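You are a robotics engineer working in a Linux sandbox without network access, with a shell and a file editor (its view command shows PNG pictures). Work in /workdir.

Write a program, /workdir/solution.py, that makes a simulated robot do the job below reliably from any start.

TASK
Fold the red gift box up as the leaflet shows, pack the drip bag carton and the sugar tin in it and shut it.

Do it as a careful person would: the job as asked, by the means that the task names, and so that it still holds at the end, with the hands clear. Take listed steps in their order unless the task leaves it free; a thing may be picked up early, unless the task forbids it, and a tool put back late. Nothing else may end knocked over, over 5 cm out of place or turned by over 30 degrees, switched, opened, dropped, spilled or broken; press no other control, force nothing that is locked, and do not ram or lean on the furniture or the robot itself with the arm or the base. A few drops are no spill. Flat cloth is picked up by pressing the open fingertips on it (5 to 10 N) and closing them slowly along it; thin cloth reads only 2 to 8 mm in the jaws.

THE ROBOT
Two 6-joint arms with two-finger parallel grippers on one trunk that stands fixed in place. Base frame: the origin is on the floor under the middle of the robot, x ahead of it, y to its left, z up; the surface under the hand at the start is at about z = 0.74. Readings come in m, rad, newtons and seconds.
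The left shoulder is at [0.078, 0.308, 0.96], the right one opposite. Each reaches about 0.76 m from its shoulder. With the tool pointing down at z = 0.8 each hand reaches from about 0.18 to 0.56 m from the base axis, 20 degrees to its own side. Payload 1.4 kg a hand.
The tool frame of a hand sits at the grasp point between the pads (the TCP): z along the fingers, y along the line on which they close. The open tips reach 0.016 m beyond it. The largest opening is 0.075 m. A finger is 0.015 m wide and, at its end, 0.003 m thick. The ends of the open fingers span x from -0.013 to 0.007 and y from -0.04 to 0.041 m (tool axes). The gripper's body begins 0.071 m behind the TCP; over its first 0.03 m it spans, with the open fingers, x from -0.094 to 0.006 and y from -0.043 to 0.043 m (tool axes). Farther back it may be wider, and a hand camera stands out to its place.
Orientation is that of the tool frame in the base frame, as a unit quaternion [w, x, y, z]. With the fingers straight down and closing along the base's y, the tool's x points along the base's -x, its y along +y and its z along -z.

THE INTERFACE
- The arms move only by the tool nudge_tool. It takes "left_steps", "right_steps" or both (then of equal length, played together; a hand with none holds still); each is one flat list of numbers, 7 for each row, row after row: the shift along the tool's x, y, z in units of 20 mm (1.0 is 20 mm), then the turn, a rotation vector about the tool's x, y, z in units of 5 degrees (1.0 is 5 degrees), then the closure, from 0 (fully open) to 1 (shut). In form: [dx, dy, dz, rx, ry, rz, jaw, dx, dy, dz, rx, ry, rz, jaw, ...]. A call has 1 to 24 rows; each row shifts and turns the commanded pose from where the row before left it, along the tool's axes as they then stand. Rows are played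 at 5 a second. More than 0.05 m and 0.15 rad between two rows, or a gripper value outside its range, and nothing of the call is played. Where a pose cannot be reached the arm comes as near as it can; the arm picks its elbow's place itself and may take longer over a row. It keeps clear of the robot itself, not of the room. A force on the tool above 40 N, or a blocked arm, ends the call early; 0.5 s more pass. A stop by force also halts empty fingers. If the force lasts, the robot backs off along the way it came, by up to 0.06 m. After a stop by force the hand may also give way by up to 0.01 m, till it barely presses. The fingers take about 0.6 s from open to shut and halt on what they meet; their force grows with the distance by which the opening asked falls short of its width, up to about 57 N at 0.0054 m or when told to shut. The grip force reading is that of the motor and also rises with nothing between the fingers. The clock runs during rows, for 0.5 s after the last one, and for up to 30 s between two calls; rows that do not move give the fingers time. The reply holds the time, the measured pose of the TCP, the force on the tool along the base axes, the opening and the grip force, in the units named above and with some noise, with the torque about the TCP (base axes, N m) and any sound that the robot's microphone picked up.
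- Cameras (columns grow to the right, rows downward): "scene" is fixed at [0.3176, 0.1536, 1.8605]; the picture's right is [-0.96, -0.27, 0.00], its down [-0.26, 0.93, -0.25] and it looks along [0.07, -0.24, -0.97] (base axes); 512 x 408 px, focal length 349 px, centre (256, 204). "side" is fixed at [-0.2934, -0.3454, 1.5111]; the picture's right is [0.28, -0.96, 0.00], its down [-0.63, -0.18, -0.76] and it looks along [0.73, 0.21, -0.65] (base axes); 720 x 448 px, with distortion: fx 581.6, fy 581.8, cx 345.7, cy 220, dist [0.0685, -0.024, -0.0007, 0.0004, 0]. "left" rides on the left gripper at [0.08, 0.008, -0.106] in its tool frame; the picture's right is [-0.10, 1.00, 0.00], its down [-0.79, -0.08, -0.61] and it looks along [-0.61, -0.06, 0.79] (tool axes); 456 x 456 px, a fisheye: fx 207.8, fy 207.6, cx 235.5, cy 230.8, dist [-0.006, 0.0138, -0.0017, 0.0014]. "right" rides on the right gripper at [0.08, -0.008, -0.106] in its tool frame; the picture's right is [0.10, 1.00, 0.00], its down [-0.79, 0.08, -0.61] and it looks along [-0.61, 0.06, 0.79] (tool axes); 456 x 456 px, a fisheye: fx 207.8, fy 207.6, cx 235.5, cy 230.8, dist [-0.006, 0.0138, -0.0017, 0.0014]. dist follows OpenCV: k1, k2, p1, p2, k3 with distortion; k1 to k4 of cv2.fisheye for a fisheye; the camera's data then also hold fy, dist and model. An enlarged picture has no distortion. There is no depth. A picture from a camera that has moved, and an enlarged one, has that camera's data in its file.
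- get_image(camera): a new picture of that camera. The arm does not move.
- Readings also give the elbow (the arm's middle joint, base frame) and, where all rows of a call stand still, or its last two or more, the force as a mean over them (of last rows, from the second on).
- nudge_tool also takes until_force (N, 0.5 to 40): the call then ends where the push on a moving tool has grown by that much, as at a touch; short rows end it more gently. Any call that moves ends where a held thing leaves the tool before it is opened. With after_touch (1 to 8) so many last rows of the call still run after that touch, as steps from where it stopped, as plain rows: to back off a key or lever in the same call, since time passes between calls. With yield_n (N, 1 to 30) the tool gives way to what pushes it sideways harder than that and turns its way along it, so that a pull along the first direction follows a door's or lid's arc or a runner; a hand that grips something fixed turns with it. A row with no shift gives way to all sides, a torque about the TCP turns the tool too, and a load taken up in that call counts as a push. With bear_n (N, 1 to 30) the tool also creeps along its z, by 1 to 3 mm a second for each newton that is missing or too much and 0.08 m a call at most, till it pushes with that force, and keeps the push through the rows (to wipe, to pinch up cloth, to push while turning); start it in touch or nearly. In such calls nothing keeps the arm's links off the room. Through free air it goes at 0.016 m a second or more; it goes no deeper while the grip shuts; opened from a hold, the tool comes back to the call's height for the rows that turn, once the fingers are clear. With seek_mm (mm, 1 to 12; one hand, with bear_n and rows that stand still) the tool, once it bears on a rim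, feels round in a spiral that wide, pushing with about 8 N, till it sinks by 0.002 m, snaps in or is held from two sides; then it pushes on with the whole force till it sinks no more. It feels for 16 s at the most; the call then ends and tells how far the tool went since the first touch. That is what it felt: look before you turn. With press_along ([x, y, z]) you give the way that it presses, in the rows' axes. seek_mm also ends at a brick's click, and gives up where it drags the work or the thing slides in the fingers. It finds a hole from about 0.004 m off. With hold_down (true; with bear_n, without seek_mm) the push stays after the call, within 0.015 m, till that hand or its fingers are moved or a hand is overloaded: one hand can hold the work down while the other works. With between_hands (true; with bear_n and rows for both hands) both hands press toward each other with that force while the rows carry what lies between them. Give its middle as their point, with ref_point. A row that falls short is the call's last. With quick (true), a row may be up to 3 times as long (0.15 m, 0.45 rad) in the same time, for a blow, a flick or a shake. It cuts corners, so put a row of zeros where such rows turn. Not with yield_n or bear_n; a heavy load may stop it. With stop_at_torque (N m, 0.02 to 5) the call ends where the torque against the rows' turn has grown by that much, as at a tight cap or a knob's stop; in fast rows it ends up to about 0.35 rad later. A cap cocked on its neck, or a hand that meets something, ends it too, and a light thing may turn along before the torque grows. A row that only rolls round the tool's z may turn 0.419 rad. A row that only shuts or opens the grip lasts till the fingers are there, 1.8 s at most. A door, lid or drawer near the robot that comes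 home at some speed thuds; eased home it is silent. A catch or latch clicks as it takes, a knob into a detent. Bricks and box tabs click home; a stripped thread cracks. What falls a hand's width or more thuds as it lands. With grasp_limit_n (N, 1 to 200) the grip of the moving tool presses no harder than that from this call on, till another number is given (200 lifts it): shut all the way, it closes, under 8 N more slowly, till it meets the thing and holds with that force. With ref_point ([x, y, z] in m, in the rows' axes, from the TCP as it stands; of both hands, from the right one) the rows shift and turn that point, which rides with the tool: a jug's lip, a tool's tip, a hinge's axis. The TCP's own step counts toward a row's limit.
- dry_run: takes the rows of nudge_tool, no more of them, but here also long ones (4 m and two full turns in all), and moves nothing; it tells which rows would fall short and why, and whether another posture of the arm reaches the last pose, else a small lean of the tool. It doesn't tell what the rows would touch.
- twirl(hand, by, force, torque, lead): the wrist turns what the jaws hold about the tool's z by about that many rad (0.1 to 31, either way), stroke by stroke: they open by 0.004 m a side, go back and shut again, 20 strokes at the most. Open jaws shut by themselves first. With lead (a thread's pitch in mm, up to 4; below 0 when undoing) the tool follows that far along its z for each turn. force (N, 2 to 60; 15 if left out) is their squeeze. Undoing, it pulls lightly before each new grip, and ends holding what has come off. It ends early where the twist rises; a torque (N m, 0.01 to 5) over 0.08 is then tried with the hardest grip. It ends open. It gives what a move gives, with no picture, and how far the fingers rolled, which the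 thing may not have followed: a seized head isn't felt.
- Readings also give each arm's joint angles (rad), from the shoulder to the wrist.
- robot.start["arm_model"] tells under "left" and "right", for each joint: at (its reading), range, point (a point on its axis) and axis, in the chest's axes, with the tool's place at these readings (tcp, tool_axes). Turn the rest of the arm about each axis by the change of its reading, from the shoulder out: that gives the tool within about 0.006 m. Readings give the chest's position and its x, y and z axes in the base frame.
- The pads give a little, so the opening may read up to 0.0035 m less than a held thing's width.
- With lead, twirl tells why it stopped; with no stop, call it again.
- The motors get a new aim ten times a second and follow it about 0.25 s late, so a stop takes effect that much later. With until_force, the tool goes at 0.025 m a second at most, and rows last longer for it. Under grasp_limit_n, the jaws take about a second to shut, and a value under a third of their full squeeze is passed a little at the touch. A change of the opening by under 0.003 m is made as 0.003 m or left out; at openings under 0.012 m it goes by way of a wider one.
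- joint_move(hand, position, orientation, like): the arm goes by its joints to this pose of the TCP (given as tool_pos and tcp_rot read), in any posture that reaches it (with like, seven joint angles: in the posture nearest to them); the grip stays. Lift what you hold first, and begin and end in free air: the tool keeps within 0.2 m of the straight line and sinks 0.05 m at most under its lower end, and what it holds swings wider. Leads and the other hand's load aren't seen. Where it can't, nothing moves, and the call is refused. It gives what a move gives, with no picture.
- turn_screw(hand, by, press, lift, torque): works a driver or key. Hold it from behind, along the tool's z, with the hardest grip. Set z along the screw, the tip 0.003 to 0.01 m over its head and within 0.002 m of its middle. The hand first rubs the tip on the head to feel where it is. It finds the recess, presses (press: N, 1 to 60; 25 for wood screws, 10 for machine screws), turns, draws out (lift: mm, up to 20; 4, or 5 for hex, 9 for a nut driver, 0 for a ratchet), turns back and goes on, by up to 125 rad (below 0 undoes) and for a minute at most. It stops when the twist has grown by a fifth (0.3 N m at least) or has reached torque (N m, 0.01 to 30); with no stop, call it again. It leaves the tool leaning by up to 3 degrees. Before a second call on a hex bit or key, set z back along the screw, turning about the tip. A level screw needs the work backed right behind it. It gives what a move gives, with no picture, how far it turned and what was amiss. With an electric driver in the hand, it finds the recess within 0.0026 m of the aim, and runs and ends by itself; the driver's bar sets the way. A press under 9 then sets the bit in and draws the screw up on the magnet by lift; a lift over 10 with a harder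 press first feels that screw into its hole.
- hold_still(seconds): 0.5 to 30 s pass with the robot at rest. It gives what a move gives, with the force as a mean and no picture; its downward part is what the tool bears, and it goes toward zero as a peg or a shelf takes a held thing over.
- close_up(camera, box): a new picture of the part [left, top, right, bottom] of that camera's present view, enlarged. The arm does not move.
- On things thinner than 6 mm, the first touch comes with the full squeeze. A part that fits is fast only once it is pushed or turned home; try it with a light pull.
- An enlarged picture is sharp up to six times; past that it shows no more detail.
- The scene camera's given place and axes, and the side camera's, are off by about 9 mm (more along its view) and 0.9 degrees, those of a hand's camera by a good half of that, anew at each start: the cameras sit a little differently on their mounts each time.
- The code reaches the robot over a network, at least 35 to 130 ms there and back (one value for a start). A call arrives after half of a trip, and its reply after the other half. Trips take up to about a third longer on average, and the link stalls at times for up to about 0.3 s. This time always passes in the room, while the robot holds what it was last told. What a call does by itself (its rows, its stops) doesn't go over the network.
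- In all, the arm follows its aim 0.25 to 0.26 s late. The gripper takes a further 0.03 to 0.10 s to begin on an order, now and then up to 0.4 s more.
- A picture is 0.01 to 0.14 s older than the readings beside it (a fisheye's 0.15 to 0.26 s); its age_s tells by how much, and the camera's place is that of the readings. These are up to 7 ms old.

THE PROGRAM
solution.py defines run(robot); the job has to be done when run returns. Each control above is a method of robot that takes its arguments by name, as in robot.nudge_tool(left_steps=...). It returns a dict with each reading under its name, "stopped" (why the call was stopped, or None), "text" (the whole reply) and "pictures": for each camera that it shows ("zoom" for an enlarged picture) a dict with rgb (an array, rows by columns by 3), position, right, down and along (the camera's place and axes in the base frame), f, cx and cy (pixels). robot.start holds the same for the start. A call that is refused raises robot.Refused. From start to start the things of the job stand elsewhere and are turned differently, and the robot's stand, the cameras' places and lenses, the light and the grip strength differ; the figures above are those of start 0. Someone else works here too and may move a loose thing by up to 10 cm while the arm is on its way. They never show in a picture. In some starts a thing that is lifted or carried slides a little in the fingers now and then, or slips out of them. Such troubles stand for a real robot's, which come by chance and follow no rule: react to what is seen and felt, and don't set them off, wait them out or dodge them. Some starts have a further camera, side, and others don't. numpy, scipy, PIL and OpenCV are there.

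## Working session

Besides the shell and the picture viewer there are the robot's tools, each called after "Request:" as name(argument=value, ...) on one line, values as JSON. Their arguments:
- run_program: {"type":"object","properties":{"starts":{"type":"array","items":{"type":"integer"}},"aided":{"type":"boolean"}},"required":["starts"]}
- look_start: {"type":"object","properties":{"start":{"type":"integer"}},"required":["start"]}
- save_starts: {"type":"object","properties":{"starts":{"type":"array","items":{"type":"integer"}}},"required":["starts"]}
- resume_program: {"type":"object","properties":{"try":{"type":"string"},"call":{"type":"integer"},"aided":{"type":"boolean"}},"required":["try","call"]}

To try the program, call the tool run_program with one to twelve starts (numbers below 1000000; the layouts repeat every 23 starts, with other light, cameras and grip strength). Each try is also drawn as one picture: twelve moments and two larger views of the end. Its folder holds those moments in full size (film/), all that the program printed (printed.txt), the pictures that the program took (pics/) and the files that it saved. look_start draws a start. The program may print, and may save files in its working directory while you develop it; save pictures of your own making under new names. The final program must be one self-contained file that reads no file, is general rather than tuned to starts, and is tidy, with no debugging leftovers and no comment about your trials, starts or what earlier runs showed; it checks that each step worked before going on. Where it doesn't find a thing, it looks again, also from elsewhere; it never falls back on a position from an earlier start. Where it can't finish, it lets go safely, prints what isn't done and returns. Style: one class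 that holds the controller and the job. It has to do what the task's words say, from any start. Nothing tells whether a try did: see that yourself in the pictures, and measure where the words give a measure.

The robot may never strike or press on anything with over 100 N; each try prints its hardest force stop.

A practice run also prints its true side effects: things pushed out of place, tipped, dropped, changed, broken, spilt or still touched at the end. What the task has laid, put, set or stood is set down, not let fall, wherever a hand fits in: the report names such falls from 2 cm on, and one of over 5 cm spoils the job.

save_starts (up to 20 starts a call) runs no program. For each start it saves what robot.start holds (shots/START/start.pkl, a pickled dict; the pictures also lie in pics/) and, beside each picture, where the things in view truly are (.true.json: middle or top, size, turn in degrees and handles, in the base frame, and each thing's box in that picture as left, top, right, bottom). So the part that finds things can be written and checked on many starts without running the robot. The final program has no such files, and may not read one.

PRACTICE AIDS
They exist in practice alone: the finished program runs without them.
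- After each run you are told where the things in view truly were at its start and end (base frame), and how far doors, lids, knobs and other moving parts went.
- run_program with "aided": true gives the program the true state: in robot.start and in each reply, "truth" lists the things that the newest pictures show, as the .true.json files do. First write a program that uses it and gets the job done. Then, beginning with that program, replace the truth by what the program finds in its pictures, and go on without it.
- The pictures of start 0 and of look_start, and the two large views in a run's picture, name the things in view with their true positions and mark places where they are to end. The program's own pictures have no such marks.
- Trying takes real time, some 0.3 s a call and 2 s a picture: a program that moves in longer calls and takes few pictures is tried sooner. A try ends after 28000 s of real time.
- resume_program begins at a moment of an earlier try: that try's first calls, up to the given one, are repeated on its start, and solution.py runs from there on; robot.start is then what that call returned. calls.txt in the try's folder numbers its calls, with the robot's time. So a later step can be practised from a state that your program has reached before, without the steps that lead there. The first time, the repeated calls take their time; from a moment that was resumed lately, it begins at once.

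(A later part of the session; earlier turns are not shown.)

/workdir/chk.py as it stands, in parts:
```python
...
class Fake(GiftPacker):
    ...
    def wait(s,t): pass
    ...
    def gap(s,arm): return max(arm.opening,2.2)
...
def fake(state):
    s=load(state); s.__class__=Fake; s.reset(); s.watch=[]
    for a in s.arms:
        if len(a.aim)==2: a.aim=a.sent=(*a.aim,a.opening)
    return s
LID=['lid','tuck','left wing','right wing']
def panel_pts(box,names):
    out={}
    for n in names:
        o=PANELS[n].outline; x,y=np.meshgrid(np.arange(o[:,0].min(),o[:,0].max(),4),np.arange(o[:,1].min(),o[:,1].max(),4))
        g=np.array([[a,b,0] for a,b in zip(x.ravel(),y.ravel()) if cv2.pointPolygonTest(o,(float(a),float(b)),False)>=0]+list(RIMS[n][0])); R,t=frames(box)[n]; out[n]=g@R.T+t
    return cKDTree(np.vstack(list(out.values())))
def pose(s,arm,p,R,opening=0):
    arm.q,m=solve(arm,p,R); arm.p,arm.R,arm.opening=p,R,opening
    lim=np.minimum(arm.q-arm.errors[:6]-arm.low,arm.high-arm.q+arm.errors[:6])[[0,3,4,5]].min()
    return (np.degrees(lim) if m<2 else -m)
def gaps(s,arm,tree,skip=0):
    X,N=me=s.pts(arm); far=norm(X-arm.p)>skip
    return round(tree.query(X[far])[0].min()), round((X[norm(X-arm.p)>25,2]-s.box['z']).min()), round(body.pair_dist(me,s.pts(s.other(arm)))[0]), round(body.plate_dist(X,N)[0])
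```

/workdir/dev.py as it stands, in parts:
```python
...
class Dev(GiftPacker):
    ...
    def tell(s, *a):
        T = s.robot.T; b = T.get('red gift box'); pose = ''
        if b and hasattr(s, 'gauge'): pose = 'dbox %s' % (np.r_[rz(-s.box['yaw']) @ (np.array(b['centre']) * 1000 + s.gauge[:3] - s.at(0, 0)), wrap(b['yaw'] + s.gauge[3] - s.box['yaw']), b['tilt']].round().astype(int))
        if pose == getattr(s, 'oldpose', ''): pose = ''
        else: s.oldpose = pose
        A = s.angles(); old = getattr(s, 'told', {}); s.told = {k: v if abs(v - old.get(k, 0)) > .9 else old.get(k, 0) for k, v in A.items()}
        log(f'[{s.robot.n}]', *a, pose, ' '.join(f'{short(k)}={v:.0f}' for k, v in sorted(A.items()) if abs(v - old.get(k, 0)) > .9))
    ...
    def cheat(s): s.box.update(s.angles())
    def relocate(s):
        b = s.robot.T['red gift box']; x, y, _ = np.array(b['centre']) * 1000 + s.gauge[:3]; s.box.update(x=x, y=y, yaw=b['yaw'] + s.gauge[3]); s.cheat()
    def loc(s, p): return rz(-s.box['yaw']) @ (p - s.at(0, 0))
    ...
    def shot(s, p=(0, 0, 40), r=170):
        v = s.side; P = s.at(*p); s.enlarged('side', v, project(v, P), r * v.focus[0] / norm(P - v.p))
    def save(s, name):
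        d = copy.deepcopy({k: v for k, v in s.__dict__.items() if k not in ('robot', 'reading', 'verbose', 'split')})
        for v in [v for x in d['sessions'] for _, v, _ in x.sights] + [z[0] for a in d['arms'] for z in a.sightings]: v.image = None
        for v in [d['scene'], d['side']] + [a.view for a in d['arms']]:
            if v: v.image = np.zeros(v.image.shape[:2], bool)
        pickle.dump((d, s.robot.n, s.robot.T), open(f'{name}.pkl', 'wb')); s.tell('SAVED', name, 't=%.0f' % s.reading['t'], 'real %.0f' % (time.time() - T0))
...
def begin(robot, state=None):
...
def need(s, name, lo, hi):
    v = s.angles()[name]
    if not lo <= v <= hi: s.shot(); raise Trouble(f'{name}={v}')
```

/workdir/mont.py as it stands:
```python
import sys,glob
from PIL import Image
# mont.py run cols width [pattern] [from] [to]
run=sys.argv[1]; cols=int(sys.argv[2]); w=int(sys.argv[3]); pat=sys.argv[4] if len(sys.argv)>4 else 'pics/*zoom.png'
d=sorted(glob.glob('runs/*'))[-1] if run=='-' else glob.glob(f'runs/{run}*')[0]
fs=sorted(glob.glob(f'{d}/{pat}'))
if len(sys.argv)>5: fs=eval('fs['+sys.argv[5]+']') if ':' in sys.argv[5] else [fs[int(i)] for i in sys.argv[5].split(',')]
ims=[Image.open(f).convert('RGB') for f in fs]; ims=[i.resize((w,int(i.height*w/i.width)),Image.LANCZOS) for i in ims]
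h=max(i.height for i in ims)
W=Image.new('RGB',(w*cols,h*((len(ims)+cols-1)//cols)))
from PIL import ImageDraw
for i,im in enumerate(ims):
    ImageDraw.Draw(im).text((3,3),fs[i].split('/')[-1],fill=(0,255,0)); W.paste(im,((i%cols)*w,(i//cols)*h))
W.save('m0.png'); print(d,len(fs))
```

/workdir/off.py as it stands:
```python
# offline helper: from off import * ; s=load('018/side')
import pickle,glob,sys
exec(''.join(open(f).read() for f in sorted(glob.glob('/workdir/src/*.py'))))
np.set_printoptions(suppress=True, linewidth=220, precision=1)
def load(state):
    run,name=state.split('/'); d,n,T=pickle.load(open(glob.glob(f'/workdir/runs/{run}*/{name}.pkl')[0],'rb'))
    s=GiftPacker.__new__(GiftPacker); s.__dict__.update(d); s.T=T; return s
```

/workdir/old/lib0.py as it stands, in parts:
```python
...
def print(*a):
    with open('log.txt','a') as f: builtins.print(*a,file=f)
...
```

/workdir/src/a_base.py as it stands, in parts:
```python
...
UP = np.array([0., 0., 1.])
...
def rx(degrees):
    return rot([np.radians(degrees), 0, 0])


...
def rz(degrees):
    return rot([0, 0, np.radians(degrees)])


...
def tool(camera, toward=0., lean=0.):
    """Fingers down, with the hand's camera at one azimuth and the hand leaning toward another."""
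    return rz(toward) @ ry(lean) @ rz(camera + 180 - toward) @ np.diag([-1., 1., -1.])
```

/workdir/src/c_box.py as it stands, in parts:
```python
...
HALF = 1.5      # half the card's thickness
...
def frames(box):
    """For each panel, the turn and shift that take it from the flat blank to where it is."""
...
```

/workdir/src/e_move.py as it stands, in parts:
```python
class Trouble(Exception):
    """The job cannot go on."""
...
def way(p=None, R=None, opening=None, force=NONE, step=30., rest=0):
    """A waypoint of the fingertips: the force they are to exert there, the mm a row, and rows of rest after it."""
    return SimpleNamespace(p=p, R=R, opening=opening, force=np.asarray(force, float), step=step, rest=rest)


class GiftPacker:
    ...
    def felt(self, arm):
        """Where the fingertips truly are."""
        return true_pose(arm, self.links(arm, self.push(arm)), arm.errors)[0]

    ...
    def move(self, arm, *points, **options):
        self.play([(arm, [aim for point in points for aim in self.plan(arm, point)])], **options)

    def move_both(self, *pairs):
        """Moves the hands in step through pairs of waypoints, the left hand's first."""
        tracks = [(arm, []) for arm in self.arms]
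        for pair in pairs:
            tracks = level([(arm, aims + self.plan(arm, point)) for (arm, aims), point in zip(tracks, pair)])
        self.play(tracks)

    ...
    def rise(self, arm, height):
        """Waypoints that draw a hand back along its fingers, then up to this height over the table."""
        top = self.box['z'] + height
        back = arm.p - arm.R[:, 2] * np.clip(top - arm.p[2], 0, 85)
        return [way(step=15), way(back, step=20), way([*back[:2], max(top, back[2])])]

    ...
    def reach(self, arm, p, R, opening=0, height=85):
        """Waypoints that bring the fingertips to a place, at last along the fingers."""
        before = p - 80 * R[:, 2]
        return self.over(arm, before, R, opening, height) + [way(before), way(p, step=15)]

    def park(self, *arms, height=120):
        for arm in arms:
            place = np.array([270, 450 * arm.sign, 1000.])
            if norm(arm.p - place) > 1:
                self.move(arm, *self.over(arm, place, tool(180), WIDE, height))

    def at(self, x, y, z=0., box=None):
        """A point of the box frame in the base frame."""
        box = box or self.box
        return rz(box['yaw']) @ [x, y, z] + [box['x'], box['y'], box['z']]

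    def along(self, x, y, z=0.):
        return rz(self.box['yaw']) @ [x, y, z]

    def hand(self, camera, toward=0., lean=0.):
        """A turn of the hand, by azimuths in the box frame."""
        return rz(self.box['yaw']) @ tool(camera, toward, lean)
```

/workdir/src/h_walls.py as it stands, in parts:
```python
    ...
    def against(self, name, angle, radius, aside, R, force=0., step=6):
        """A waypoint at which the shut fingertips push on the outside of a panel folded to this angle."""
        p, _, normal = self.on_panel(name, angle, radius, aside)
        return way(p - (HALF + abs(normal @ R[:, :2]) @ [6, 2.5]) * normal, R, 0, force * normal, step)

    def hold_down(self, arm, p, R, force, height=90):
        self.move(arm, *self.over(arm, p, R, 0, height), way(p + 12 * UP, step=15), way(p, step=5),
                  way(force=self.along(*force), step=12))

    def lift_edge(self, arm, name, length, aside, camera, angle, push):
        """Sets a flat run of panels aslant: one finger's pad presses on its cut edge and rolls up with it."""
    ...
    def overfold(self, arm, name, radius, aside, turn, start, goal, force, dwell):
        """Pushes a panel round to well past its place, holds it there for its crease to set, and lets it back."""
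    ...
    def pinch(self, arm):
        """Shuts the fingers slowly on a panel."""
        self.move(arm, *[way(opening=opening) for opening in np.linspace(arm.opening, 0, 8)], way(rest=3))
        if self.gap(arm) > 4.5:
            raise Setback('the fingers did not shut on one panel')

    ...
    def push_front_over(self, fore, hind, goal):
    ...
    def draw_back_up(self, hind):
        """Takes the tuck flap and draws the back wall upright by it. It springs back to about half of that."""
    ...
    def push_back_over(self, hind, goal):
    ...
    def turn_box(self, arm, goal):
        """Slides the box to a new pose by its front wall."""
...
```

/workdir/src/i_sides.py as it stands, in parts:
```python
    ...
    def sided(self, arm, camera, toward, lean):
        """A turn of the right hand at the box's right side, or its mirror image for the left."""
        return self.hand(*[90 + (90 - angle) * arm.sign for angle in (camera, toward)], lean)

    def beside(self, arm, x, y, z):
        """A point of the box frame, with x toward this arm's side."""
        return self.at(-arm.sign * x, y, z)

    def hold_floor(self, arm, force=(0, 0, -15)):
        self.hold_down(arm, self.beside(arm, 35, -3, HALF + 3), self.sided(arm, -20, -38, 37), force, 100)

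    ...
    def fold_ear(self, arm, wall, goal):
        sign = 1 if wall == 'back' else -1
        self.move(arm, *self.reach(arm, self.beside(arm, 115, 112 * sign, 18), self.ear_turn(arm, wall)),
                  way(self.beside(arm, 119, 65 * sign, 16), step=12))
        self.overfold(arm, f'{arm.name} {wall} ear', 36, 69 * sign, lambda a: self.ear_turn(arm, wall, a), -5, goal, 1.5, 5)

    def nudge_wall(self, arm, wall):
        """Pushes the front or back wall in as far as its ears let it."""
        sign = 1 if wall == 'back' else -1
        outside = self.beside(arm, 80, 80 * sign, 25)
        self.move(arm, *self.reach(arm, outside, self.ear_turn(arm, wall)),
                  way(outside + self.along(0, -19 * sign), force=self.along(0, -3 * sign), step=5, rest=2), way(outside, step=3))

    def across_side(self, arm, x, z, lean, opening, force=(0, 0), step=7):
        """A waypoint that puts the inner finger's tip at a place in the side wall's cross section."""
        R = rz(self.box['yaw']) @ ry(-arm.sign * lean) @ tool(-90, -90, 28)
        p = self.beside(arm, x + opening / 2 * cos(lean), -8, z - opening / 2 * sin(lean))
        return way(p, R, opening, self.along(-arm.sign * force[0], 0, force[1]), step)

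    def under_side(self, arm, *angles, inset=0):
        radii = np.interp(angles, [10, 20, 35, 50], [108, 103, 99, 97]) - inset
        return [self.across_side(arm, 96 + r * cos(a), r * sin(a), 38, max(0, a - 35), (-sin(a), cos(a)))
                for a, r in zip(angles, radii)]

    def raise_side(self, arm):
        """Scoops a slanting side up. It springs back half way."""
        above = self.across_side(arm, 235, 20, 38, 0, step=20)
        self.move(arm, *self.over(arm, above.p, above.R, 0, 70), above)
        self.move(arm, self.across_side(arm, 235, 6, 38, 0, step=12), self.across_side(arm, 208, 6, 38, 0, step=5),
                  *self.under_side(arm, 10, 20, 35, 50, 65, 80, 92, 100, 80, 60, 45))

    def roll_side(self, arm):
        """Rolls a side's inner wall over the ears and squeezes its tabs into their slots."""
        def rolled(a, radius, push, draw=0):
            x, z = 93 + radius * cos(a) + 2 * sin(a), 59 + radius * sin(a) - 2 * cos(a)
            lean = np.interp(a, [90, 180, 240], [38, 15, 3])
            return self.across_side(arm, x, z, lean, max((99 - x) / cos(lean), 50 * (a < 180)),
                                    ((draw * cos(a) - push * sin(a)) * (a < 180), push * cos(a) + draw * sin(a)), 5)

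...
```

```bash
cd /workdir && ./mk - <<'E'
def main(robot):
    s=begin(robot,'043/front'); L,F=s.left,s.right; s.relocate()
    s.push_front_over(F,L,160); s.tell('front')
    s.move(L,*s.rise(L,120),way(s.at(0,220,120))); s.relocate()
    s.hold_down(F,s.at(0,-12,HALF),s.hand(180,-90,25),(0,0,-22)); s.tell('held'); s.cheat()
    s.draw_back_up(L); s.tell('drawn'); s.cheat()
    s.push_back_over(L,160); s.tell('pushed')
    s.park(L); s.park(F); s.relocate()
    s.turn_box(L,dict(x=400,y=0,yaw=-90)); s.tell('turned'); s.relocate(); s.save('turned')
    for A,B in ((F,L),(L,F)):
        s.move(B,*s.rise(B,110),way(s.beside(B,190,-20,120))); s.hold_floor(A); s.relocate()
        for w in ('back','front'): s.fold_ear(B,w,152); s.tell(w); need(s,f'{B.name} {w} ear',75,110)
    for w in ('front','back'): s.nudge_wall(F,w); s.tell('nudge')
    s.relocate(); s.lift_edge(F,'right outer',123,-40,-90,28,7); s.tell('lift'); s.relocate(); s.raise_side(F); s.tell('raise'); s.relocate(); need(s,'right outer',30,70)
    s.save('raised')
    s.roll_side(F); s.save('rolled'); s.verbose=True; arm=F
    for opening in (20,15,0): s.move(arm, s.across_side(arm, min(96 - opening, 90), 24, 0, opening, (0, -4), 4), way(rest=2))
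    for opening in (12,15,19,35): s.move(arm, way(opening=opening, rest=3))
    s.move(arm, way(arm.p - 75 * arm.R[:, 2], step=15)); s.shot((70,0,20),110); s.save('first')
E
```

```text
(no output)
```

Request:
resume_program(try="043_start1", call=140, aided=true)

```text
start 1: the program ran to its end; ended at 744 s after 102 calls; force stops 0; side effects: gift box is still touched; gift box right inner is still touched; picture: runs/048_start1/film.png
truly, at the start (base frame, m): red gift box middle [0.446, -0.007, 0.747], turned -59.0 degrees; drip bag carton middle [0.507, 0.315, 0.754], turned -146.0 degrees; red gift box inside top [0.45, -0.005, 0.748], turned -59.0 degrees; sugar tin middle [0.461, -0.354, 0.754], turned -160.0 degrees; red gift box left inner wall middle [0.348, 0.154, 0.747], turned to 0.0 degrees (shut 90.0, open 0.0); red gift box left wall top middle [0.365, 0.127, 0.747], turned to 0.0 degrees (shut 90.0, open 0.0)
truly, at the end (base frame, m): red gift box middle [0.408, 0.005, 0.747], turned -90.0 degrees; drip bag carton middle [0.494, 0.264, 0.754], turned -137.0 degrees; red gift box inside top [0.412, 0.005, 0.748], turned -90.0 degrees; sugar tin middle [0.461, -0.354, 0.754], turned -160.0 degrees; red gift box left front ear middle [0.375, 0.093, 0.776], turned to 93.7 degrees (shut 90.0, open 0.0); red gift box right inner wall middle [0.408, -0.081, 0.825], turned to 7.4 degrees (shut 90.0, open 0.0); red gift box left back ear middle [0.436, 0.095, 0.774], turned to 90.3 degrees (shut 90.0, open 0.0); red gift box front wall middle [0.352, 0.005, 0.776], turned to 85.6 degrees (shut 90.0, open 0.0); red gift box right wall top middle [0.409, -0.106, 0.804], turned to 64.5 degrees (shut 90.0, open 0.0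); red gift box back wall middle [0.461, 0.005, 0.776], turned to 92.5 degrees (shut 90.0, open 0.0); red gift box right front ear middle [0.376, -0.084, 0.776], turned to 92.5 degrees (shut 90.0, open 0.0); red gift box left outer wall middle [0.407, 0.128, 0.747], turned to 0.2 degrees (shut 90.0, open 0.0); red gift box right outer wall middle [0.409, -0.099, 0.774], turned to 69.7 degrees (shut 90.0, open 0.0); red gift box left wall top middle [0.407, 0.161, 0.747], turned to -0.0 degrees (shut 90.0, open 0.0); red gift box right back ear middle [0.437, -0.085, 0.774], turned to 90.6 degrees (shut 90.0, open 0.0); red gift box lid middle [0.489, 0.005, 0.849], turned to -37.2 degrees (shut 90.0, open 0.0)
truly, parts that move: red gift box left inner wall turns from 90 (shut) to 0 (open) degrees: 0 at the start, 0 to 0 on the way, 0 at the end; red gift box left wall top turns from 90 (shut) to 0 (open) degrees: 0 at the start, 0 to 0 on the way, -0 at the end; red gift box tuck flap turns from 90 (shut) to 0 (open) degrees: 0 at the start, -4.3 to 12.5 on the way, -1.3 at the end; red gift box left lid wing turns from 90 (shut) to 0 (open) degrees: 0 at the start, 0 to 1.3 on the way, 1.2 at the end; red gift box left front ear turns from 90 (shut) to 0 (open) degrees: 0 at the start, -72.9 to 160.2 on the way, 93.7 at the end; red gift box front wall turns from 90 (shut) to 0 (open) degrees: -0 at the start, -0 to 159.3 on the way, 85.6 at the end; red gift box back wall turns from 90 (shut) to 0 (open) degrees: -0 at the start, -0.4 to 161 on the way, 92.5 at the end; red gift box lid turns from 90 (shut) to 0 (open) degrees: 0 at the start, -67.8 to 23.8 on the way, -37.2 at the end
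```

```bash
cd /workdir && ./L; python mont.py - 1 700 'pics/*zoom.png' -1:
```

```text
[148] overfolded 0 14 dbox [0 0 0 0 0] front=156 LFE=-60 LW=1 RFE=-60
[150] front front=95 LFE=-41 RFE=-41
[152] held front=80 LFE=-39 RFE=-39
[155] gripped 2.3 lid=14 tuck=12
[157] up back=88 lid=16 tuck=-4
[159] drawn back=44 lid=11 tuck=-0
 IK MISS 160 (3, 'left', [455.0, 240.0, 838.0], [-0.21, 1.17, 0.99, 1.49, 0.55, -0.56])
[165] overfolded -2 25 back=161 LBE=-76 lid=-68 RBE=-76 tuck=-1
[168] pushed back=92 LBE=-44 lid=-37 RBE=-44
 IK MISS 170 (6, 'left', [456.0, 249.0, 868.0], [-0.22, 1.06, 1.02, 1.49, 0.62, -0.49])
[174] gripped dbox [0 -2 0 0 0] back=89 front=90 RFE=-38
[175] turned dbox [-31 53 0 -84 0] back=88 front=89
[176] turned dbox [-3 3 0 0 0] 
[176] SAVED turned t=518 real 350 dbox [0 0 0 0 0] 
[185] overfolded -7 1 back=81 front=84 LBE=154
[187] back LBE=90
[190] overfolded -8 1 dbox [1 0 0 0 0] LFE=160
[192] front LFE=94
[202] overfolded -7 2 dbox [0 0 0 0 0] back=75 RBE=155
[204] back RBE=91
[207] overfolded -5 1 dbox [0 1 0 0 0] front=83 RFE=158
[209] front RFE=92
[211] nudge dbox [-1 2 0 1 0] front=86
[214] nudge dbox [-1 1 0 0 0] back=92
[225] lift dbox [0 0 0 0 0] RI=2 RT=11
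[229] raise RI=5 RO=42 RT=16
[229] SAVED raised t=712 real 575 
[232] top RI=12 RO=86 RT=82
[233] SAVED rolled t=730 real 601 
[234] r [86 -8 24] e[-3 2 38] F[-4 11 -23] o21 
[235] r [89 -8 24] e[-7 3 39] F[-4 11 -23] o16 dbox [0 1 0 0 0] 
[236] r [90 -8 24] e[-8 8 39] F[-3 10 -21] o0 RO=85 RT=83
[237] r [90 -8 24] e[-12 10 40] F[-3 9 -20] o12 
[238] r [90 -8 24] e[-14 10 40] F[-3 9 -20] o15 
[239] r [90 -8 24] e[-16 10 40] F[-3 9 -20] o19 
[240] r [90 -8 24] e[-23 9 41] F[-2 9 -20] o35 
[241] r [90 -43 90] e[2 -1 3] F[-1 1 -2] o35 RI=7 RO=70 RT=64
[242] SAVED first t=744 real 620 
runs/048_start1 1
```

View /workdir/m0.png

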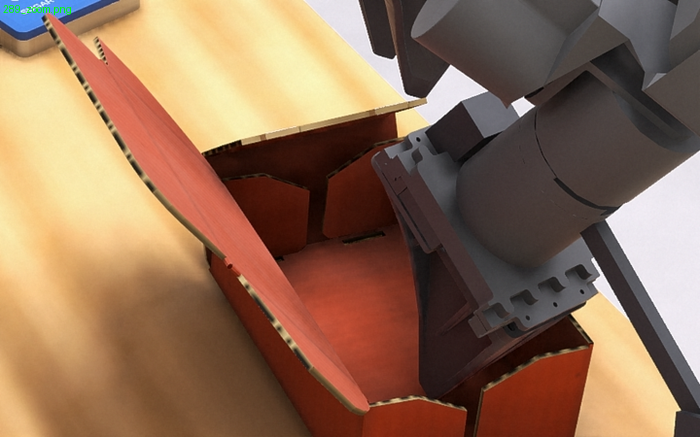

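```bash
cd /workdir && python - <<'E'
p='src/i_sides.py'; t=open(p).read()
t=t.replace("np.interp(a, [90, 180, 240], [38, 15, 3])","np.interp(a, [180, 220, 245], [38, 24, 8])")
t=t.replace("self.beside(arm, 35, -3, HALF + 3), self.sided(arm, -20, -38, 37)","self.beside(arm, 35, 8, HALF + 3), self.sided(arm, -15, -30, 37)")
open(p,'w').write(t)
E
cat > t.py <<'E'
from chk import *
s=fake('048/turned'); L,F=s.left,s.right; s.watch=LID+['front','back']
s.box.update({'front':92,'back':92,'lid':-33})
for A,B in ((F,L),(L,F)):
    s.box.update({f'{A.name} front ear':92,f'{A.name} back ear':92}); s.watch+=[f'{A.name} front ear',f'{A.name} back ear']
    s.move(B,*s.rise(B,110),way(s.beside(B,190,-20,120))); s.hold_floor(A); s.tell('hold'); s.watch=s.watch[:-2]
    for w in ('back','front'): s.fold_ear(B,w,155); s.tell(w)
s.raise_side(F); s.roll_side(F); s.tell('roll')
E
python t.py
./mk - <<'E'
def main(robot):
    s=begin(robot,'048/raised'); L,F=s.left,s.right; s.relocate()
    s.hold_floor(L); s.nudge_wall(F,'front'); s.tell('nudge'); s.relocate()
    w=s.under_side(F,20)[0]; s.move(F,*s.rise(F,130),*s.reach(F,w.p,w.R,0,130))
    s.roll_side(F); s.save('rolled'); s.verbose=True; arm=F
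    for opening in (20,15,0): s.move(arm, s.across_side(arm, min(96 - opening, 90), 24, 0, opening, (0, -4), 4), way(rest=2))
    for opening in (12,15,19,35): s.move(arm, way(opening=opening, rest=3))
    s.move(arm, way(arm.p - 75 * arm.R[:, 2], step=15)); s.shot((70,0,20),110); s.save('first')
E
```

```text
(no output)
```

Request:
resume_program(try="048_start1", call=229, aided=true)

```text
start 1: the program ran to its end; ended at 770 s after 19 calls; force stops 0; side effects: gift box is still touched; picture: runs/049_start1/film.png
truly, at the start (base frame, m): red gift box middle [0.446, -0.007, 0.747], turned -59.0 degrees; drip bag carton middle [0.507, 0.315, 0.754], turned -146.0 degrees; red gift box inside top [0.45, -0.005, 0.748], turned -59.0 degrees; sugar tin middle [0.461, -0.354, 0.754], turned -160.0 degrees; red gift box left inner wall middle [0.348, 0.154, 0.747], turned to 0.0 degrees (shut 90.0, open 0.0); red gift box left wall top middle [0.365, 0.127, 0.747], turned to 0.0 degrees (shut 90.0, open 0.0)
truly, at the end (base frame, m): red gift box middle [0.412, 0.008, 0.747], turned -83.0 degrees; drip bag carton middle [0.494, 0.264, 0.754], turned -137.0 degrees; red gift box inside top [0.416, 0.008, 0.748], turned -83.0 degrees; sugar tin middle [0.461, -0.354, 0.754], turned -160.0 degrees; red gift box left back ear middle [0.431, 0.101, 0.774], turned to 90.2 degrees (shut 90.0, open 0.0); red gift box left front ear middle [0.37, 0.092, 0.776], turned to 93.7 degrees (shut 90.0, open 0.0); red gift box back wall middle [0.465, 0.014, 0.776], turned to 91.0 degrees (shut 90.0, open 0.0); red gift box right wall top middle [0.422, -0.082, 0.807], turned to 69.4 degrees (shut 90.0, open 0.0); red gift box front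 wall middle [0.356, 0.001, 0.776], turned to 86.3 degrees (shut 90.0, open 0.0); red gift box right front ear middle [0.39, -0.085, 0.776], turned to 89.5 degrees (shut 90.0, open 0.0); red gift box left outer wall middle [0.397, 0.13, 0.747], turned to 0.1 degrees (shut 90.0, open 0.0); red gift box right inner wall middle [0.422, -0.078, 0.779], turned to 109.1 degrees (shut 90.0, open 0.0); red gift box right outer wall middle [0.423, -0.085, 0.776], turned to 89.9 degrees (shut 90.0, open 0.0); red gift box right back ear middle [0.452, -0.078, 0.774], turned to 89.5 degrees (shut 90.0, open 0.0); red gift box left wall top middle [0.394, 0.163, 0.747], turned to -0.0 degrees (shut 90.0, open 0.0); red gift box lid middle [0.495, 0.018, 0.848], turned to -37.1 degrees (shut 90.0, open 0.0)
truly, parts that move: red gift box left inner wall turns from 90 (shut) to 0 (open) degrees: 0 at the start, 0 to 0 on the way, 0 at the end; red gift box left wall top turns from 90 (shut) to 0 (open) degrees: 0 at the start, 0 to 0 on the way, -0 at the end; red gift box front wall turns from 90 (shut) to 0 (open) degrees: 83.3 at the start, 80.2 to 159.3 on the way, 86.3 at the end; red gift box left front ear turns from 90 (shut) to 0 (open) degrees: -1.1 at the start, -72.9 to 160.2 on the way, 93.7 at the end; red gift box left outer wall turns from 90 (shut) to 0 (open) degrees: 0.5 at the start, 0 to 0.5 on the way, 0.1 at the end; red gift box right front ear turns from 90 (shut) to 0 (open) degrees: -1.1 at the start, -72.9 to 158.2 on the way, 89.5 at the end; red gift box back wall turns from 90 (shut) to 0 (open) degrees: -0 at the start, -0 to 161 on the way, 91 at the end; red gift box left back ear turns from 90 (shut) to 0 (open) degrees: 0.6 at the start, -78.3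 to 154.5 on the way, 90.2 at the end
```

```bash
cd /workdir && ./L; python mont.py - 1 700 'pics/*zoom.png' -1:
```

```text
[233] nudge dbox [-3 5 0 7 0] back=91 front=85 RO=25 RT=12
[238] top dbox [0 0 0 0 0] front=86 RFE=91 RI=24 RO=89 RT=98
[239] SAVED rolled t=756 real 479 RBE=90 RFE=90 RI=62
[240] r [86 -8 24] e[-4 -4 1] F[1 1 -1] o21 RI=63
[241] r [89 -8 24] e[-4 -3 1] F[1 1 -1] o18 RI=78 RT=87
[242] r [90 -8 24] e[-1 -3 2] F[0 1 -1] o8 RI=111 RO=90 RT=70
[243] r [90 -8 24] e[0 -1 3] F[0 1 -1] o12 RI=109
[244] r [90 -8 24] e[-1 1 3] F[0 0 -1] o14 
[245] r [90 -8 24] e[0 1 2] F[0 0 -1] o18 
[246] r [90 -8 24] e[0 2 2] F[0 0 0] o34 
[247] r [90 -43 90] e[-1 -3 2] F[0 1 -2] o34 
[248] SAVED first t=769 real 499 
runs/049_start1 1
```

View /workdir/m0.png

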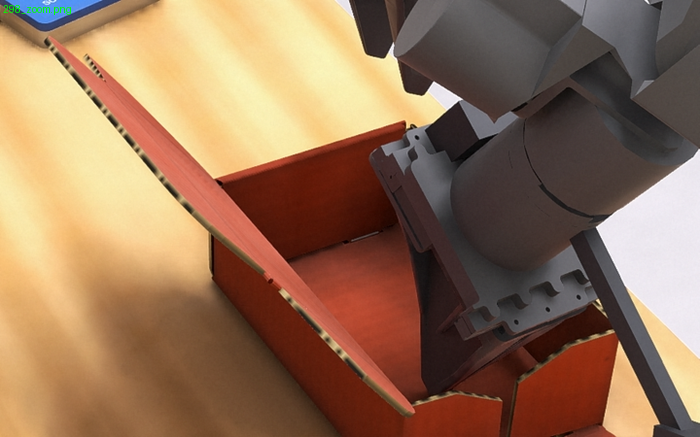

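```bash
cd /workdir
python - <<'E'
p='src/i_sides.py'; t=open(p).read()
t+='''        self.move(arm, *[self.across_side(arm, min(96 - opening, 90), 24, 0, opening, (0, -4), 4) for opening in (18, 0)],
                  way(rest=4))
        self.tell('squeezed', self.gap(arm))
        self.move(arm, way(opening=14, rest=3), way(opening=35, rest=3))

    def press_ridge(self, arm, force):
        self.hold_down(arm, self.beside(arm, 86, -15, 61), self.sided(arm, -10, -100, 20), (0, 0, -force), 95)
'''
open(p,'w').write(t)
open('src/k_lid.py','w').write('''
    # ------------------------------------------------------------ the lid

    def on_tuck(self, arm, lid, tuck=0., opening=0, away=0., press=0., step=12):
        """A waypoint that has the tuck flap between the fingers, from this arm's side."""
        placed = frames({**self.box, 'lid': lid, 'tuck': tuck})
        R, t = placed['tuck']
        camera, slope = 90 + 90 * arm.sign, self.box['back'] + lid + tuck
        turn = rz(self.box['yaw']) @ rx(slope - 90) @ rz(arm.sign * max(0, 108 - slope) * .6) @ tool(camera, camera, 58)
        return way(R @ [-45 * arm.sign, 238, 0] + t - away * turn[:, 2], turn, opening, -press * placed['lid'][0][:, 1], step)

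    def fold_wing(self, arm, goal):
        def turn(a):
            return self.sided(arm, *[np.interp(a, [0, 130], ends) for ends in ((-100, -150), (-10, -70), (63, 63))])

        name = f'{arm.name} wing'
        self.move(arm, *self.reach(arm, self.against(name, -35, 45, 175, turn(0)).p, turn(0), height=150))
        self.overfold(arm, name, 37, 175, turn, -10, goal, 2.5, 5)

    def fold_flaps(self):
        """Folds the lid's wings, while each hand in turn holds the lid upright, and then its tuck flap."""
        left, right = self.arms
        self.press_ridge(left, 10)
        entry = self.on_tuck(right, self.box['lid'])
        self.move(right, *self.reach(right, entry.p, entry.R, 65, 150))
        self.move(right, *[self.on_tuck(right, lid, opening=opening)
                           for lid, opening in zip(np.linspace(self.box['lid'], 18, 6), np.linspace(65, 20, 6))])
        self.box['lid'] = 18
        self.pinch(right)
        self.move(right, self.on_tuck(right, 18, press=7, step=6))
        self.tell('upright')
        self.fold_wing(left, 160)
        self.tell('wing'); self.shot((0,30,100),200)
        entry = self.on_tuck(left, 18)
        self.move(left, *self.reach(left, entry.p, entry.R, 40, 200))
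        self.pinch(left)
        self.move(left, self.on_tuck(left, 18, press=7, step=6))
        self.move(right, way(step=6), way(opening=40, rest=3), self.on_tuck(right, 18, opening=40, away=130))
        self.tell('handed')
        self.fold_wing(right, 160)
        self.move(right, way(self.beside(right, 190, 40, 170)))
        self.tell('wing')
        self.move(left, *[self.on_tuck(left, 18 - .25 * tuck, tuck, press=6) for tuck in np.linspace(15, 108, 7)])
        self.tell('tuck'); self.shot((0,30,100),200)
        self.wait(5)
        self.move(left, *[self.on_tuck(left, lid, 99 - lid, press=4) for lid in (5, 20, 36)])

    def shut_lid(self):
        """Lowers the lid under one hand while the other steers the tuck flap in behind the front wall."""
        left, right = self.arms
        above, ahead = self.sided(right, -100, -15, 45), self.sided(left, -60, -60, 55)

        def on_lid(lid, force=2.5):
            return self.against('lid', lid, 52, 35, above, force, 5)

        def at_tuck(lid, tuck, force):
            self.box['lid'] = lid
            return self.against('tuck', tuck, 30, -25, ahead, force, 5)

        self.move(right, *self.reach(right, on_lid(15).p, above, height=170), on_lid(38))
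        self.move(left, way(step=6), way(opening=30, rest=4), self.on_tuck(left, 36, 63, 30, 75))
        self.tell('lid held')
        self.move(left, way(at_tuck(38, 45, 0).p + self.along(-15, -50, 15), ahead, 0, step=20), at_tuck(38, 45, 0))
        for lid, tuck, force in ((42, 70, 1), (47, 90, 2), (52, 108, 3), (57, 113, 3), (63, 113, 3), (69, 108, 3)):
            self.move_both((at_tuck(lid, tuck, force), on_lid(lid)))
        self.shot()
        self.move(left, way(step=4), way(left.p - 80 * ahead[:, 2], step=15))
        for lid, force in ((76, 4), (83, 6), (90, 8), (90, 14)):
            self.move(right, on_lid(lid, force))
        self.wait(8)
        self.move(right, *self.rise(right, 140))
''')
E
cat > t.py <<'E'
from chk import *
s=fake('048/raised'); L,F=s.left,s.right; s.watch=LID+['front','back']
s.box.update({'front':88,'back':92,'lid':-37})
s.roll_side(F); s.tell('roll'); s.press_ridge(F,18); s.tell('ridge')
s.move(F,*s.rise(F,100),way(s.beside(F,190,-20,120)))
s.move(L,*s.rise(L,110),way(s.beside(L,190,-20,120))); s.hold_floor(F); s.tell('hold')
s.nudge_wall(L,'front'); s.lift_edge(L,'left outer',123,-40,-90,28,7); s.raise_side(L); s.roll_side(L); s.press_ridge(L,18); s.tell('left')
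s.park(L,F); s.tell('park'); s.watch=['front','back']
s.fold_flaps(); s.tell('flaps'); s.shut_lid(); s.tell('shut')
E
python t.py
```

```text
ridge | r hands 1 f3+1/plate[86, -15, 65]
hold | r hands 1 f2+1/plate[85, -22, 79]; l hits front -1 f3-1[-35, -2, 4]
top | l hits front -11 f0-1[-80, -61, 25]
left | l hands 1 f3-1/plate[-86, -15, 65]
park | l hands 4 j5/j5[-85, -22, 79]
upright | r hands 7 f1+1/j5[45, 32, 182]
overfolded | l hands 2 j5/f2+1[-84, -26, 93]
tuck | l IK -12 [-45, 45, 159] q[0.4, 0.6, 2.6, -1.5, 0.9, -1.8]
flaps | l IK -20 [-45, -32, 138] q[0.5, 0.5, 2.9, -1.5, 1.0, -1.8]; l plate 20 j4[-45, -24, 142]
lid held | l IK -23 [-109, -71, 130] q[0.2, 0.5, 3.0, -1.5, 0.6, -2.0]; l plate 23 j4[-109, -71, 130]
shut | l plate 0 stalk[-47, -91, 94]; l hits front 0 f0+1[-25, -53, 63]
```

```bash
cd /workdir && cat > t.py <<'E'
from chk import *
s=fake('048/raised'); L,F=s.left,s.right
s.box.update({'front':88,'back':92,'lid':-37,'x':400}); s.park(L,F)
for sd in ('left','right'): s.box.update({f'{sd} {k}':90 for k in ('outer','top','inner','front ear','back ear')})
def tk(arm,lid,tuck,il,out):
    R,t=frames({**s.box,'lid':lid,'tuck':tuck})['tuck']; c=90+90*arm.sign; sl=92+lid+tuck
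    return R@[-45*arm.sign,238,0]+t, rz(s.box['yaw'])@rx(sl-90)@rz(arm.sign*out)@tool(c,c,il)
for il in (45,58,65,72,80,88):
    print(il,[round(pose(s,L,*tk(L,l,t,il,0))) for l,t in ((18,0),(30,0),(5,50),(-9,108),(-20,108),(5,108),(36,63),(45,63))],[round(pose(s,F,*tk(F,-37,0,il,o))) for o in (10,20,30,40)])
W=panel_pts(s.box,['front','left outer','right outer'])
pose(s,F,s.at(35,10,85),s.hand(-100,-15,45))
res=[]
for cam in range(-180,40,20):
  for tow in (-90,-70,-50,-30):
    for lean in (35,45,55,65):
      w=[]
      for p in ((-25,-60,110),(-25,-40,68)):
        m=pose(s,L,s.at(*p),s.sided(L,cam,tow,lean)); w.append((m,*gaps(s,L,W)) if m>0 else (m,0,0,0,0))
      res.append(((cam,tow,lean),np.array(w).min(0)))
for r in sorted(res,key=lambda r:-min(r[1]*[2,4,2,1,1]))[:6]: print(r)
E
python t.py
```

```text
45 [59, 59, 48, -52, -18, -95, -76, -109] [-48, -40, -23, -14]
58 [44, 50, 43, -42, -15, -75, -68, -94] [-15, 19, 33, 39]
65 [36, 41, 38, -33, -11, -61, -58, -80] [21, 33, 42, 52]
72 [28, 32, 33, -24, -7, -47, -46, -68] [21, 30, 40, 52]
80 [20, 23, 24, -13, -2, -31, -32, -54] [17, 28, 40, 52]
88 [13, 13, 11, -4, 2, -14, -17, -41] [17, 28, 40, 53]
((20, -30, 35), array([55.8, 16. , 83. , 70. , 87. ]))
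((20, -30, 45), array([56.6, 16. , 79. , 71. , 78. ]))
((0, -30, 35), array([ 74.5,  15. ,  84. ,  62. , 105. ]))
((0, -30, 45), array([73.1, 15. , 80. , 70. , 96. ]))
((20, -50, 35), array([57.9, 15. , 83. , 61. , 68. ]))
((20, -30, 55), array([48.7, 15. , 75. , 72. , 67. ]))
```

```bash
cd /workdir && python - <<'E'
p='src/i_sides.py'; t=open(p).read()
t=t.replace("""    def hold_floor(self, arm, force=(0, 0, -15)):
""","""    def stand_by(self, arm, height=110):
        self.move(arm, *self.rise(arm, height), way(self.beside(arm, 200, -20, height + 10)))

    def hold_floor(self, arm, force=(0, 0, -15)):
""")
t=t.replace("""    def press_ridge(self, arm, force):
        self.hold_down(arm, self.beside(arm, 86, -15, 61), self.sided(arm, -10, -100, 20), (0, 0, -force), 95)
""","""    def press_ridge(self, arm):
        self.hold_down(arm, self.beside(arm, 86, -10, 61), self.sided(arm, -10, -110, 20), (0, 0, -20), 95)

    def grip_side(self, arm):
        \"\"\"Holds the box by a finished side wall.\"\"\"
        self.move(arm, *self.reach(arm, self.beside(arm, 90, -30, 40), self.hand(-90, -90, 40), 40, 120),
                  way(opening=16), way(opening=0, rest=3), way(force=-8 * UP, step=8))
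""")
open(p,'w').write(t)
p='src/k_lid.py'; t=open(p).read()
t=t.replace("slope) * .6) @ tool(camera, camera, 58)","slope) * .45) @ tool(camera, camera, 63)")
t=t.replace("self.press_ridge(left, 10)","self.hold_corner(left)")
t=t.replace("""    def fold_wing(""","""    def hold_corner(self, arm):
        self.hold_down(arm, self.beside(arm, 68, -33, HALF + 3), self.sided(arm, -30, -35, 9), (0, 0, -12), 110)

    def fold_wing(""")
t=t.replace("""        self.move(left, *[self.on_tuck(left, 18 - .25 * tuck, tuck, press=6) for tuck in np.linspace(15, 108, 7)])
""","""        self.move(left, *[self.on_tuck(left, 18 - .42 * tuck, tuck, press=6) for tuck in np.linspace(15, 102, 7)])
""")
t=t.replace("""        self.move(left, *[self.on_tuck(left, lid, 99 - lid, press=4) for lid in (5, 20, 36)])
""","""        self.move(left, *[self.on_tuck(left, -25, tuck, press=2) for tuck in (80, 58)], way(opening=30, rest=4),
                  self.on_tuck(left, -25, 58, 30, 90))
""")
t=t.replace("above, ahead = self.sided(right, -100, -15, 45), self.sided(left, -60, -60, 55)","ahead = self.sided(left, 0, -35, 42)")
t=t.replace("""            return self.against('lid', lid, 52, 35, above, force, 5)
""","""            R = self.sided(right, -100, -8, np.interp(lid, [-10, 50], [68, 45]))
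            return self.against('lid', lid, 52, 62, R, force, 6)
""")
t=t.replace("""        self.move(right, *self.reach(right, on_lid(15).p, above, height=170), on_lid(38))
        self.move(left, way(step=6), way(opening=30, rest=4), self.on_tuck(left, 36, 63, 30, 75))
""","""        self.hold_corner(left)
        behind = on_lid(self.box['lid'] - 28, 0)
        self.move(right, *self.reach(right, behind.p, behind.R, height=130))
        self.move(right, *[on_lid(lid, force) for lid, force in zip(np.linspace(self.box['lid'], 38, 5), np.linspace(0, 2.5, 5))])
""")
open(p,'w').write(t)
E
cat > t.py <<'E'
from chk import *
s=fake('048/raised'); L,F=s.left,s.right
s.box.update({'front':88,'back':92,'lid':-37,'x':400}); s.park(L,F)
for sd in ('left','right'): s.box.update({f'{sd} {k}':90 for k in ('outer','top','inner','front ear','back ear','wing')})
for lid in (20,30,38,45):
  s.box.update(lid=lid,tuck=58); W=panel_pts(s.box,LID); res=[]
  for name,p,R,o in (('corner',s.beside(L,68,-33,4),s.sided(L,-30,-35,9),0),('side',s.beside(L,90,-30,40),s.hand(-90,-90,45),9),('side55',s.beside(L,90,-35,45),s.hand(-90,-90,55),9),('front',s.beside(L,65,-54,45),s.sided(L,0,0,45),3),
      ('ridge',s.beside(L,87,-40,63),s.sided(L,0,-20,40),0),('ridge2',s.beside(L,87,-40,63),s.sided(L,0,-70,50),0),('ridge3',s.beside(L,80,-42,58),s.sided(L,-90,-20,60),0)):
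    m=pose(s,L,p,R,o); res.append((name,round(m),*gaps(s,L,W)[:2]))
  print(lid,res)
E
python t.py
```

```text
20 [('corner', 56, 1, 24), ('side', 57, 0, 50), ('side55', 48, 8, 28), ('front', 50, 0, 55), ('ridge', 64, 6, 77), ('ridge2', 58, 33, 73), ('ridge3', 43, 23, 63)]
30 [('corner', 56, 0, 24), ('side', 57, 0, 50), ('side55', 48, 0, 28), ('front', 50, 1, 55), ('ridge', 64, 4, 77), ('ridge2', 58, 24, 73), ('ridge3', 43, 16, 63)]
38 [('corner', 56, 1, 24), ('side', 57, 0, 50), ('side55', 48, 0, 28), ('front', 50, 0, 55), ('ridge', 64, 3, 77), ('ridge2', 58, 10, 73), ('ridge3', 43, 10, 63)]
45 [('corner', 56, 0, 24), ('side', 57, 0, 50), ('side55', 48, 0, 28), ('front', 50, 1, 55), ('ridge', 64, 0, 77), ('ridge2', 58, 0, 73), ('ridge3', 43, 5, 63)]
```

```bash
cd /workdir && python - <<'E'
p='src/i_sides.py'; t=open(p).read()
t=t[:t.index("\n    def grip_side")]
open(p,'w').write(t)
p='src/k_lid.py'; t=open(p).read()
t=t.replace("self.beside(arm, 68, -33, HALF + 3), self.sided(arm, -30, -35, 9), (0, 0, -12), 110)","self.beside(arm, 88, -38, 63), self.sided(arm, 0, -70, 50), (0, 0, -12), 110)")
t=t.replace("""        self.move(arm, *self.reach(arm, self.against(name, -35, 45, 175, turn(0)).p, turn(0), height=150))
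        self.overfold(arm, name, 37, 175, turn, -10, goal, 2.5, 5)
""","""        self.stand_by(arm)
        self.move(arm, *self.reach(arm, self.against(name, -35, 45, 175, turn(0)).p, turn(0)))
        self.overfold(arm, name, 37, 175, turn, -10, goal, 2.5, 5)
        self.stand_by(arm, 150)
""")
t=t.replace("entry.R, 40, 200)","entry.R, 40)")
open(p,'w').write(t)
E
cat > t.py <<'E'
from chk import *
s=fake('048/raised'); L,F=s.left,s.right; s.watch=LID+['front','back']
s.box.update({'front':88,'back':92,'lid':-37})
s.roll_side(F); s.tell('roll'); s.stand_by(L); s.press_ridge(F); s.tell('ridge')
s.hold_floor(F); s.tell('hold')
s.lift_edge(L,'left outer',123,-40,-90,28,7); s.raise_side(L); s.roll_side(L); s.stand_by(F); s.press_ridge(L); s.tell('left')
s.park(L,F); s.tell('park'); s.watch=['front','back']
s.fold_flaps(); s.tell('flaps'); s.box['lid']=-25; s.shut_lid(); s.tell('shut')
E
python t.py
```

```text
ridge | l hits front -1 f3-1[-35, -2, 4]
shut | l hits front 0 f0-1[-25, -52, 63]
```

```bash
cd /workdir && ./mk - <<'E'
def main(robot):
    s=begin(robot,'048/raised'); L,F=s.left,s.right; s.relocate()
    s.roll_side(F); s.stand_by(L); s.relocate(); s.press_ridge(F); s.tell('pressed',s.loc(s.felt(F))); need(s,'right outer',85,95)
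    s.hold_floor(F); s.tell('hold'); s.relocate()
    s.verbose=True; s.split=6; s.nudge_wall(L,'front'); s.verbose=s.split=False; s.relocate()
    s.lift_edge(L,'left outer',123,-40,-90,28,7); s.tell('lift'); s.relocate(); s.raise_side(L); s.tell('raise'); s.relocate(); need(s,'left outer',30,70)
    s.roll_side(L); s.stand_by(F); s.relocate(); s.press_ridge(L); s.tell('pressed',s.loc(s.felt(L))); need(s,'left outer',85,95)
    s.stand_by(L); s.relocate(); s.shot(); s.save('sides')
    s.fold_flaps(); s.relocate(); s.shot((0,30,100),200); s.save('flaps')
    s.verbose=True
    s.shut_lid(); s.shot(); s.save('shut')
E
```

```text
(no output)
```

Request:
resume_program(try="048_start1", call=229, aided=true)

```text
start 1: the program ran to its end; ended at 753 s after 13 calls; force stops 0; side effects: gift box right inner is still touched; picture: runs/050_start1/film.png
truly, at the start (base frame, m): red gift box middle [0.446, -0.007, 0.747], turned -59.0 degrees; drip bag carton middle [0.507, 0.315, 0.754], turned -146.0 degrees; red gift box inside top [0.45, -0.005, 0.748], turned -59.0 degrees; sugar tin middle [0.461, -0.354, 0.754], turned -160.0 degrees; red gift box left inner wall middle [0.348, 0.154, 0.747], turned to 0.0 degrees (shut 90.0, open 0.0); red gift box left wall top middle [0.365, 0.127, 0.747], turned to 0.0 degrees (shut 90.0, open 0.0)
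truly, at the end (base frame, m): red gift box middle [0.4, 0.028, 0.747], turned -92.0 degrees; drip bag carton middle [0.5, 0.27, 0.754], turned -138.0 degrees; red gift box inside top [0.404, 0.028, 0.748], turned -92.0 degrees; sugar tin middle [0.461, -0.354, 0.754], turned -160.0 degrees; red gift box right inner wall middle [0.397, -0.05, 0.808], turned to 13.1 degrees (shut 90.0, open 0.0); red gift box right wall top middle [0.396, -0.082, 0.803], turned to 90.0 degrees (shut 90.0, open 0.0); red gift box right outer wall middle [0.396, -0.075, 0.775], turned to 70.3 degrees (shut 90.0, open 0.0); red gift box right back ear middle [0.427, -0.063, 0.774], turned to 90.5 degrees (shut 90.0, open 0.0); red gift box right front ear middle [0.362, -0.059, 0.778], turned to 93.9 degrees (shut 90.0, open 0.0); red gift box right lid wing middle [0.481, -0.079, 0.848], turned to 0.0 degrees (shut 90.0, open 0.0); red gift box back wall middle [0.454, 0.026, 0.776], turned to 90.5 degrees (shut 90.0, open 0.0); red gift box lid middle [0.485, 0.025, 0.848], turned to -37.1 degrees (shut 90.0, open 0.0); red gift box front wall middle [0.342, 0.031, 0.775], turned to 81.2 degrees (shut 90.0, open 0.0); red gift box left inner wall middle [0.408, 0.216, 0.747], turned to -0.0 degrees (shut 90.0, open 0.0); red gift box left wall top middle [0.407, 0.184, 0.747], turned to -0.0 degrees (shut 90.0, open 0.0); red gift box left front ear middle [0.369, 0.118, 0.778], turned to 93.6 degrees (shut 90.0, open 0.0)
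truly, parts that move: red gift box left inner wall turns from 90 (shut) to 0 (open) degrees: 0 at the start, 0 to 0 on the way, -0 at the end; red gift box left wall top turns from 90 (shut) to 0 (open) degrees: 0 at the start, 0 to 0 on the way, -0 at the end; red gift box right inner wall turns from 90 (shut) to 0 (open) degrees: 5 at the start, 5 to 18.5 on the way, 13.1 at the end; red gift box left front ear turns from 90 (shut) to 0 (open) degrees: 93.7 at the start, 93.6 to 93.7 on the way, 93.6 at the end; red gift box right wall top turns from 90 (shut) to 0 (open) degrees: 16.2 at the start, 16.2 to 90 on the way, 90 at the end; red gift box left back ear turns from 90 (shut) to 0 (open) degrees: 90.3 at the start, 90.3 to 90.3 on the way, 90.3 at the end; red gift box front wall turns from 90 (shut) to 0 (open) degrees: 85.8 at the start, 80.9 to 85.8 on the way, 81.2 at the end; red gift box back wall turns from 90 (shut) to 0 (open) degrees: 92.5 at the start, 90.5 to 92.5 on the way, 90.5 at the end
```

```bash
cd /workdir && ./L; python mont.py - 3 520 'pics/*zoom.png' -6:
```

```text
[232] top RI=13 RO=88 RT=80
[234] squeezed 0.0 dbox [0 1 0 0 0] RI=11 RO=87 RT=82
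 SHORT 235 right hand out of reach, approached as far as the arm can: row 1 (row 1: the arm can't take that pose from this posture; short by 0.0 m and 0.052 rad)
[241] pressed [83.6 -11.9 59.9] dbox [-10 -21 0 -5 0] back=90 front=81 RFE=94 RI=13 RO=70 RT=90
Traceback (most recent call last):
 File "solution.py", line 1170, in run
 try: main(robot)
 ~~~~^^^^^^^
 File "solution.py", line 1177, in main
 s.roll_side(F); s.stand_by(L); s.relocate(); s.press_ridge(F); s.tell('pressed',s.loc(s.felt(F))); need(s,'right outer',85,95)
 ~~~~^^^^^^^^^^^^^^^^^^^^^^^
 File "solution.py", line 1174, in need
 if not lo <= v <= hi: s.shot(); raise Trouble(f'{name}={v}')
 ^^^^^^^^^^^^^^^^^^^^^^^^^^^^
<run_path>.Trouble: right outer=70.3

runs/050_start1 1
```

View /workdir/m0.png

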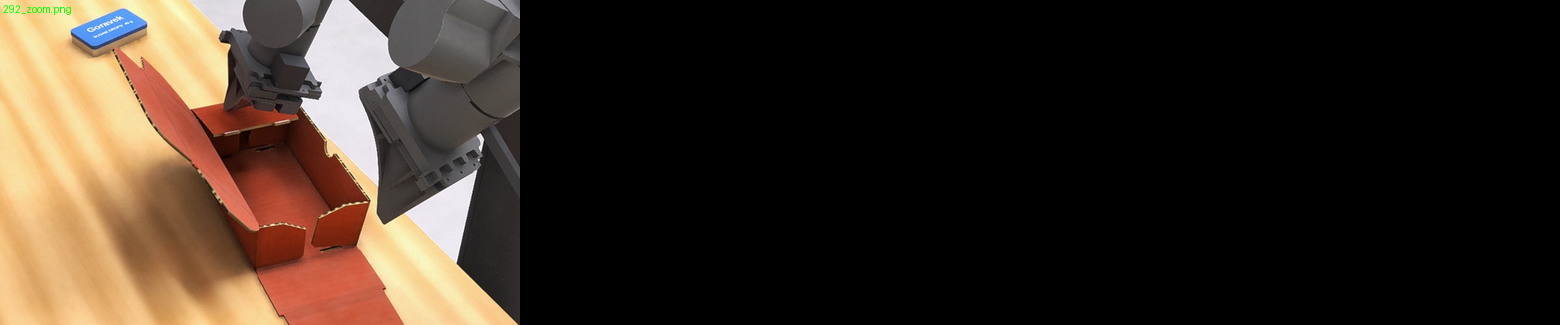

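```bash
cd /workdir && ./mk - <<'E'
def main(robot):
    s=begin(robot,'048/raised'); L,F=s.left,s.right; s.relocate()
    s.verbose=True; s.split=8
    def stop(t): s.shot((90,0,60),110); raise Trouble('x')
    s.wait=stop
    s.shot((130,0,60),130)
    try: s.roll_side(F)
    except Trouble: pass
E
```

```text
(no output)
```

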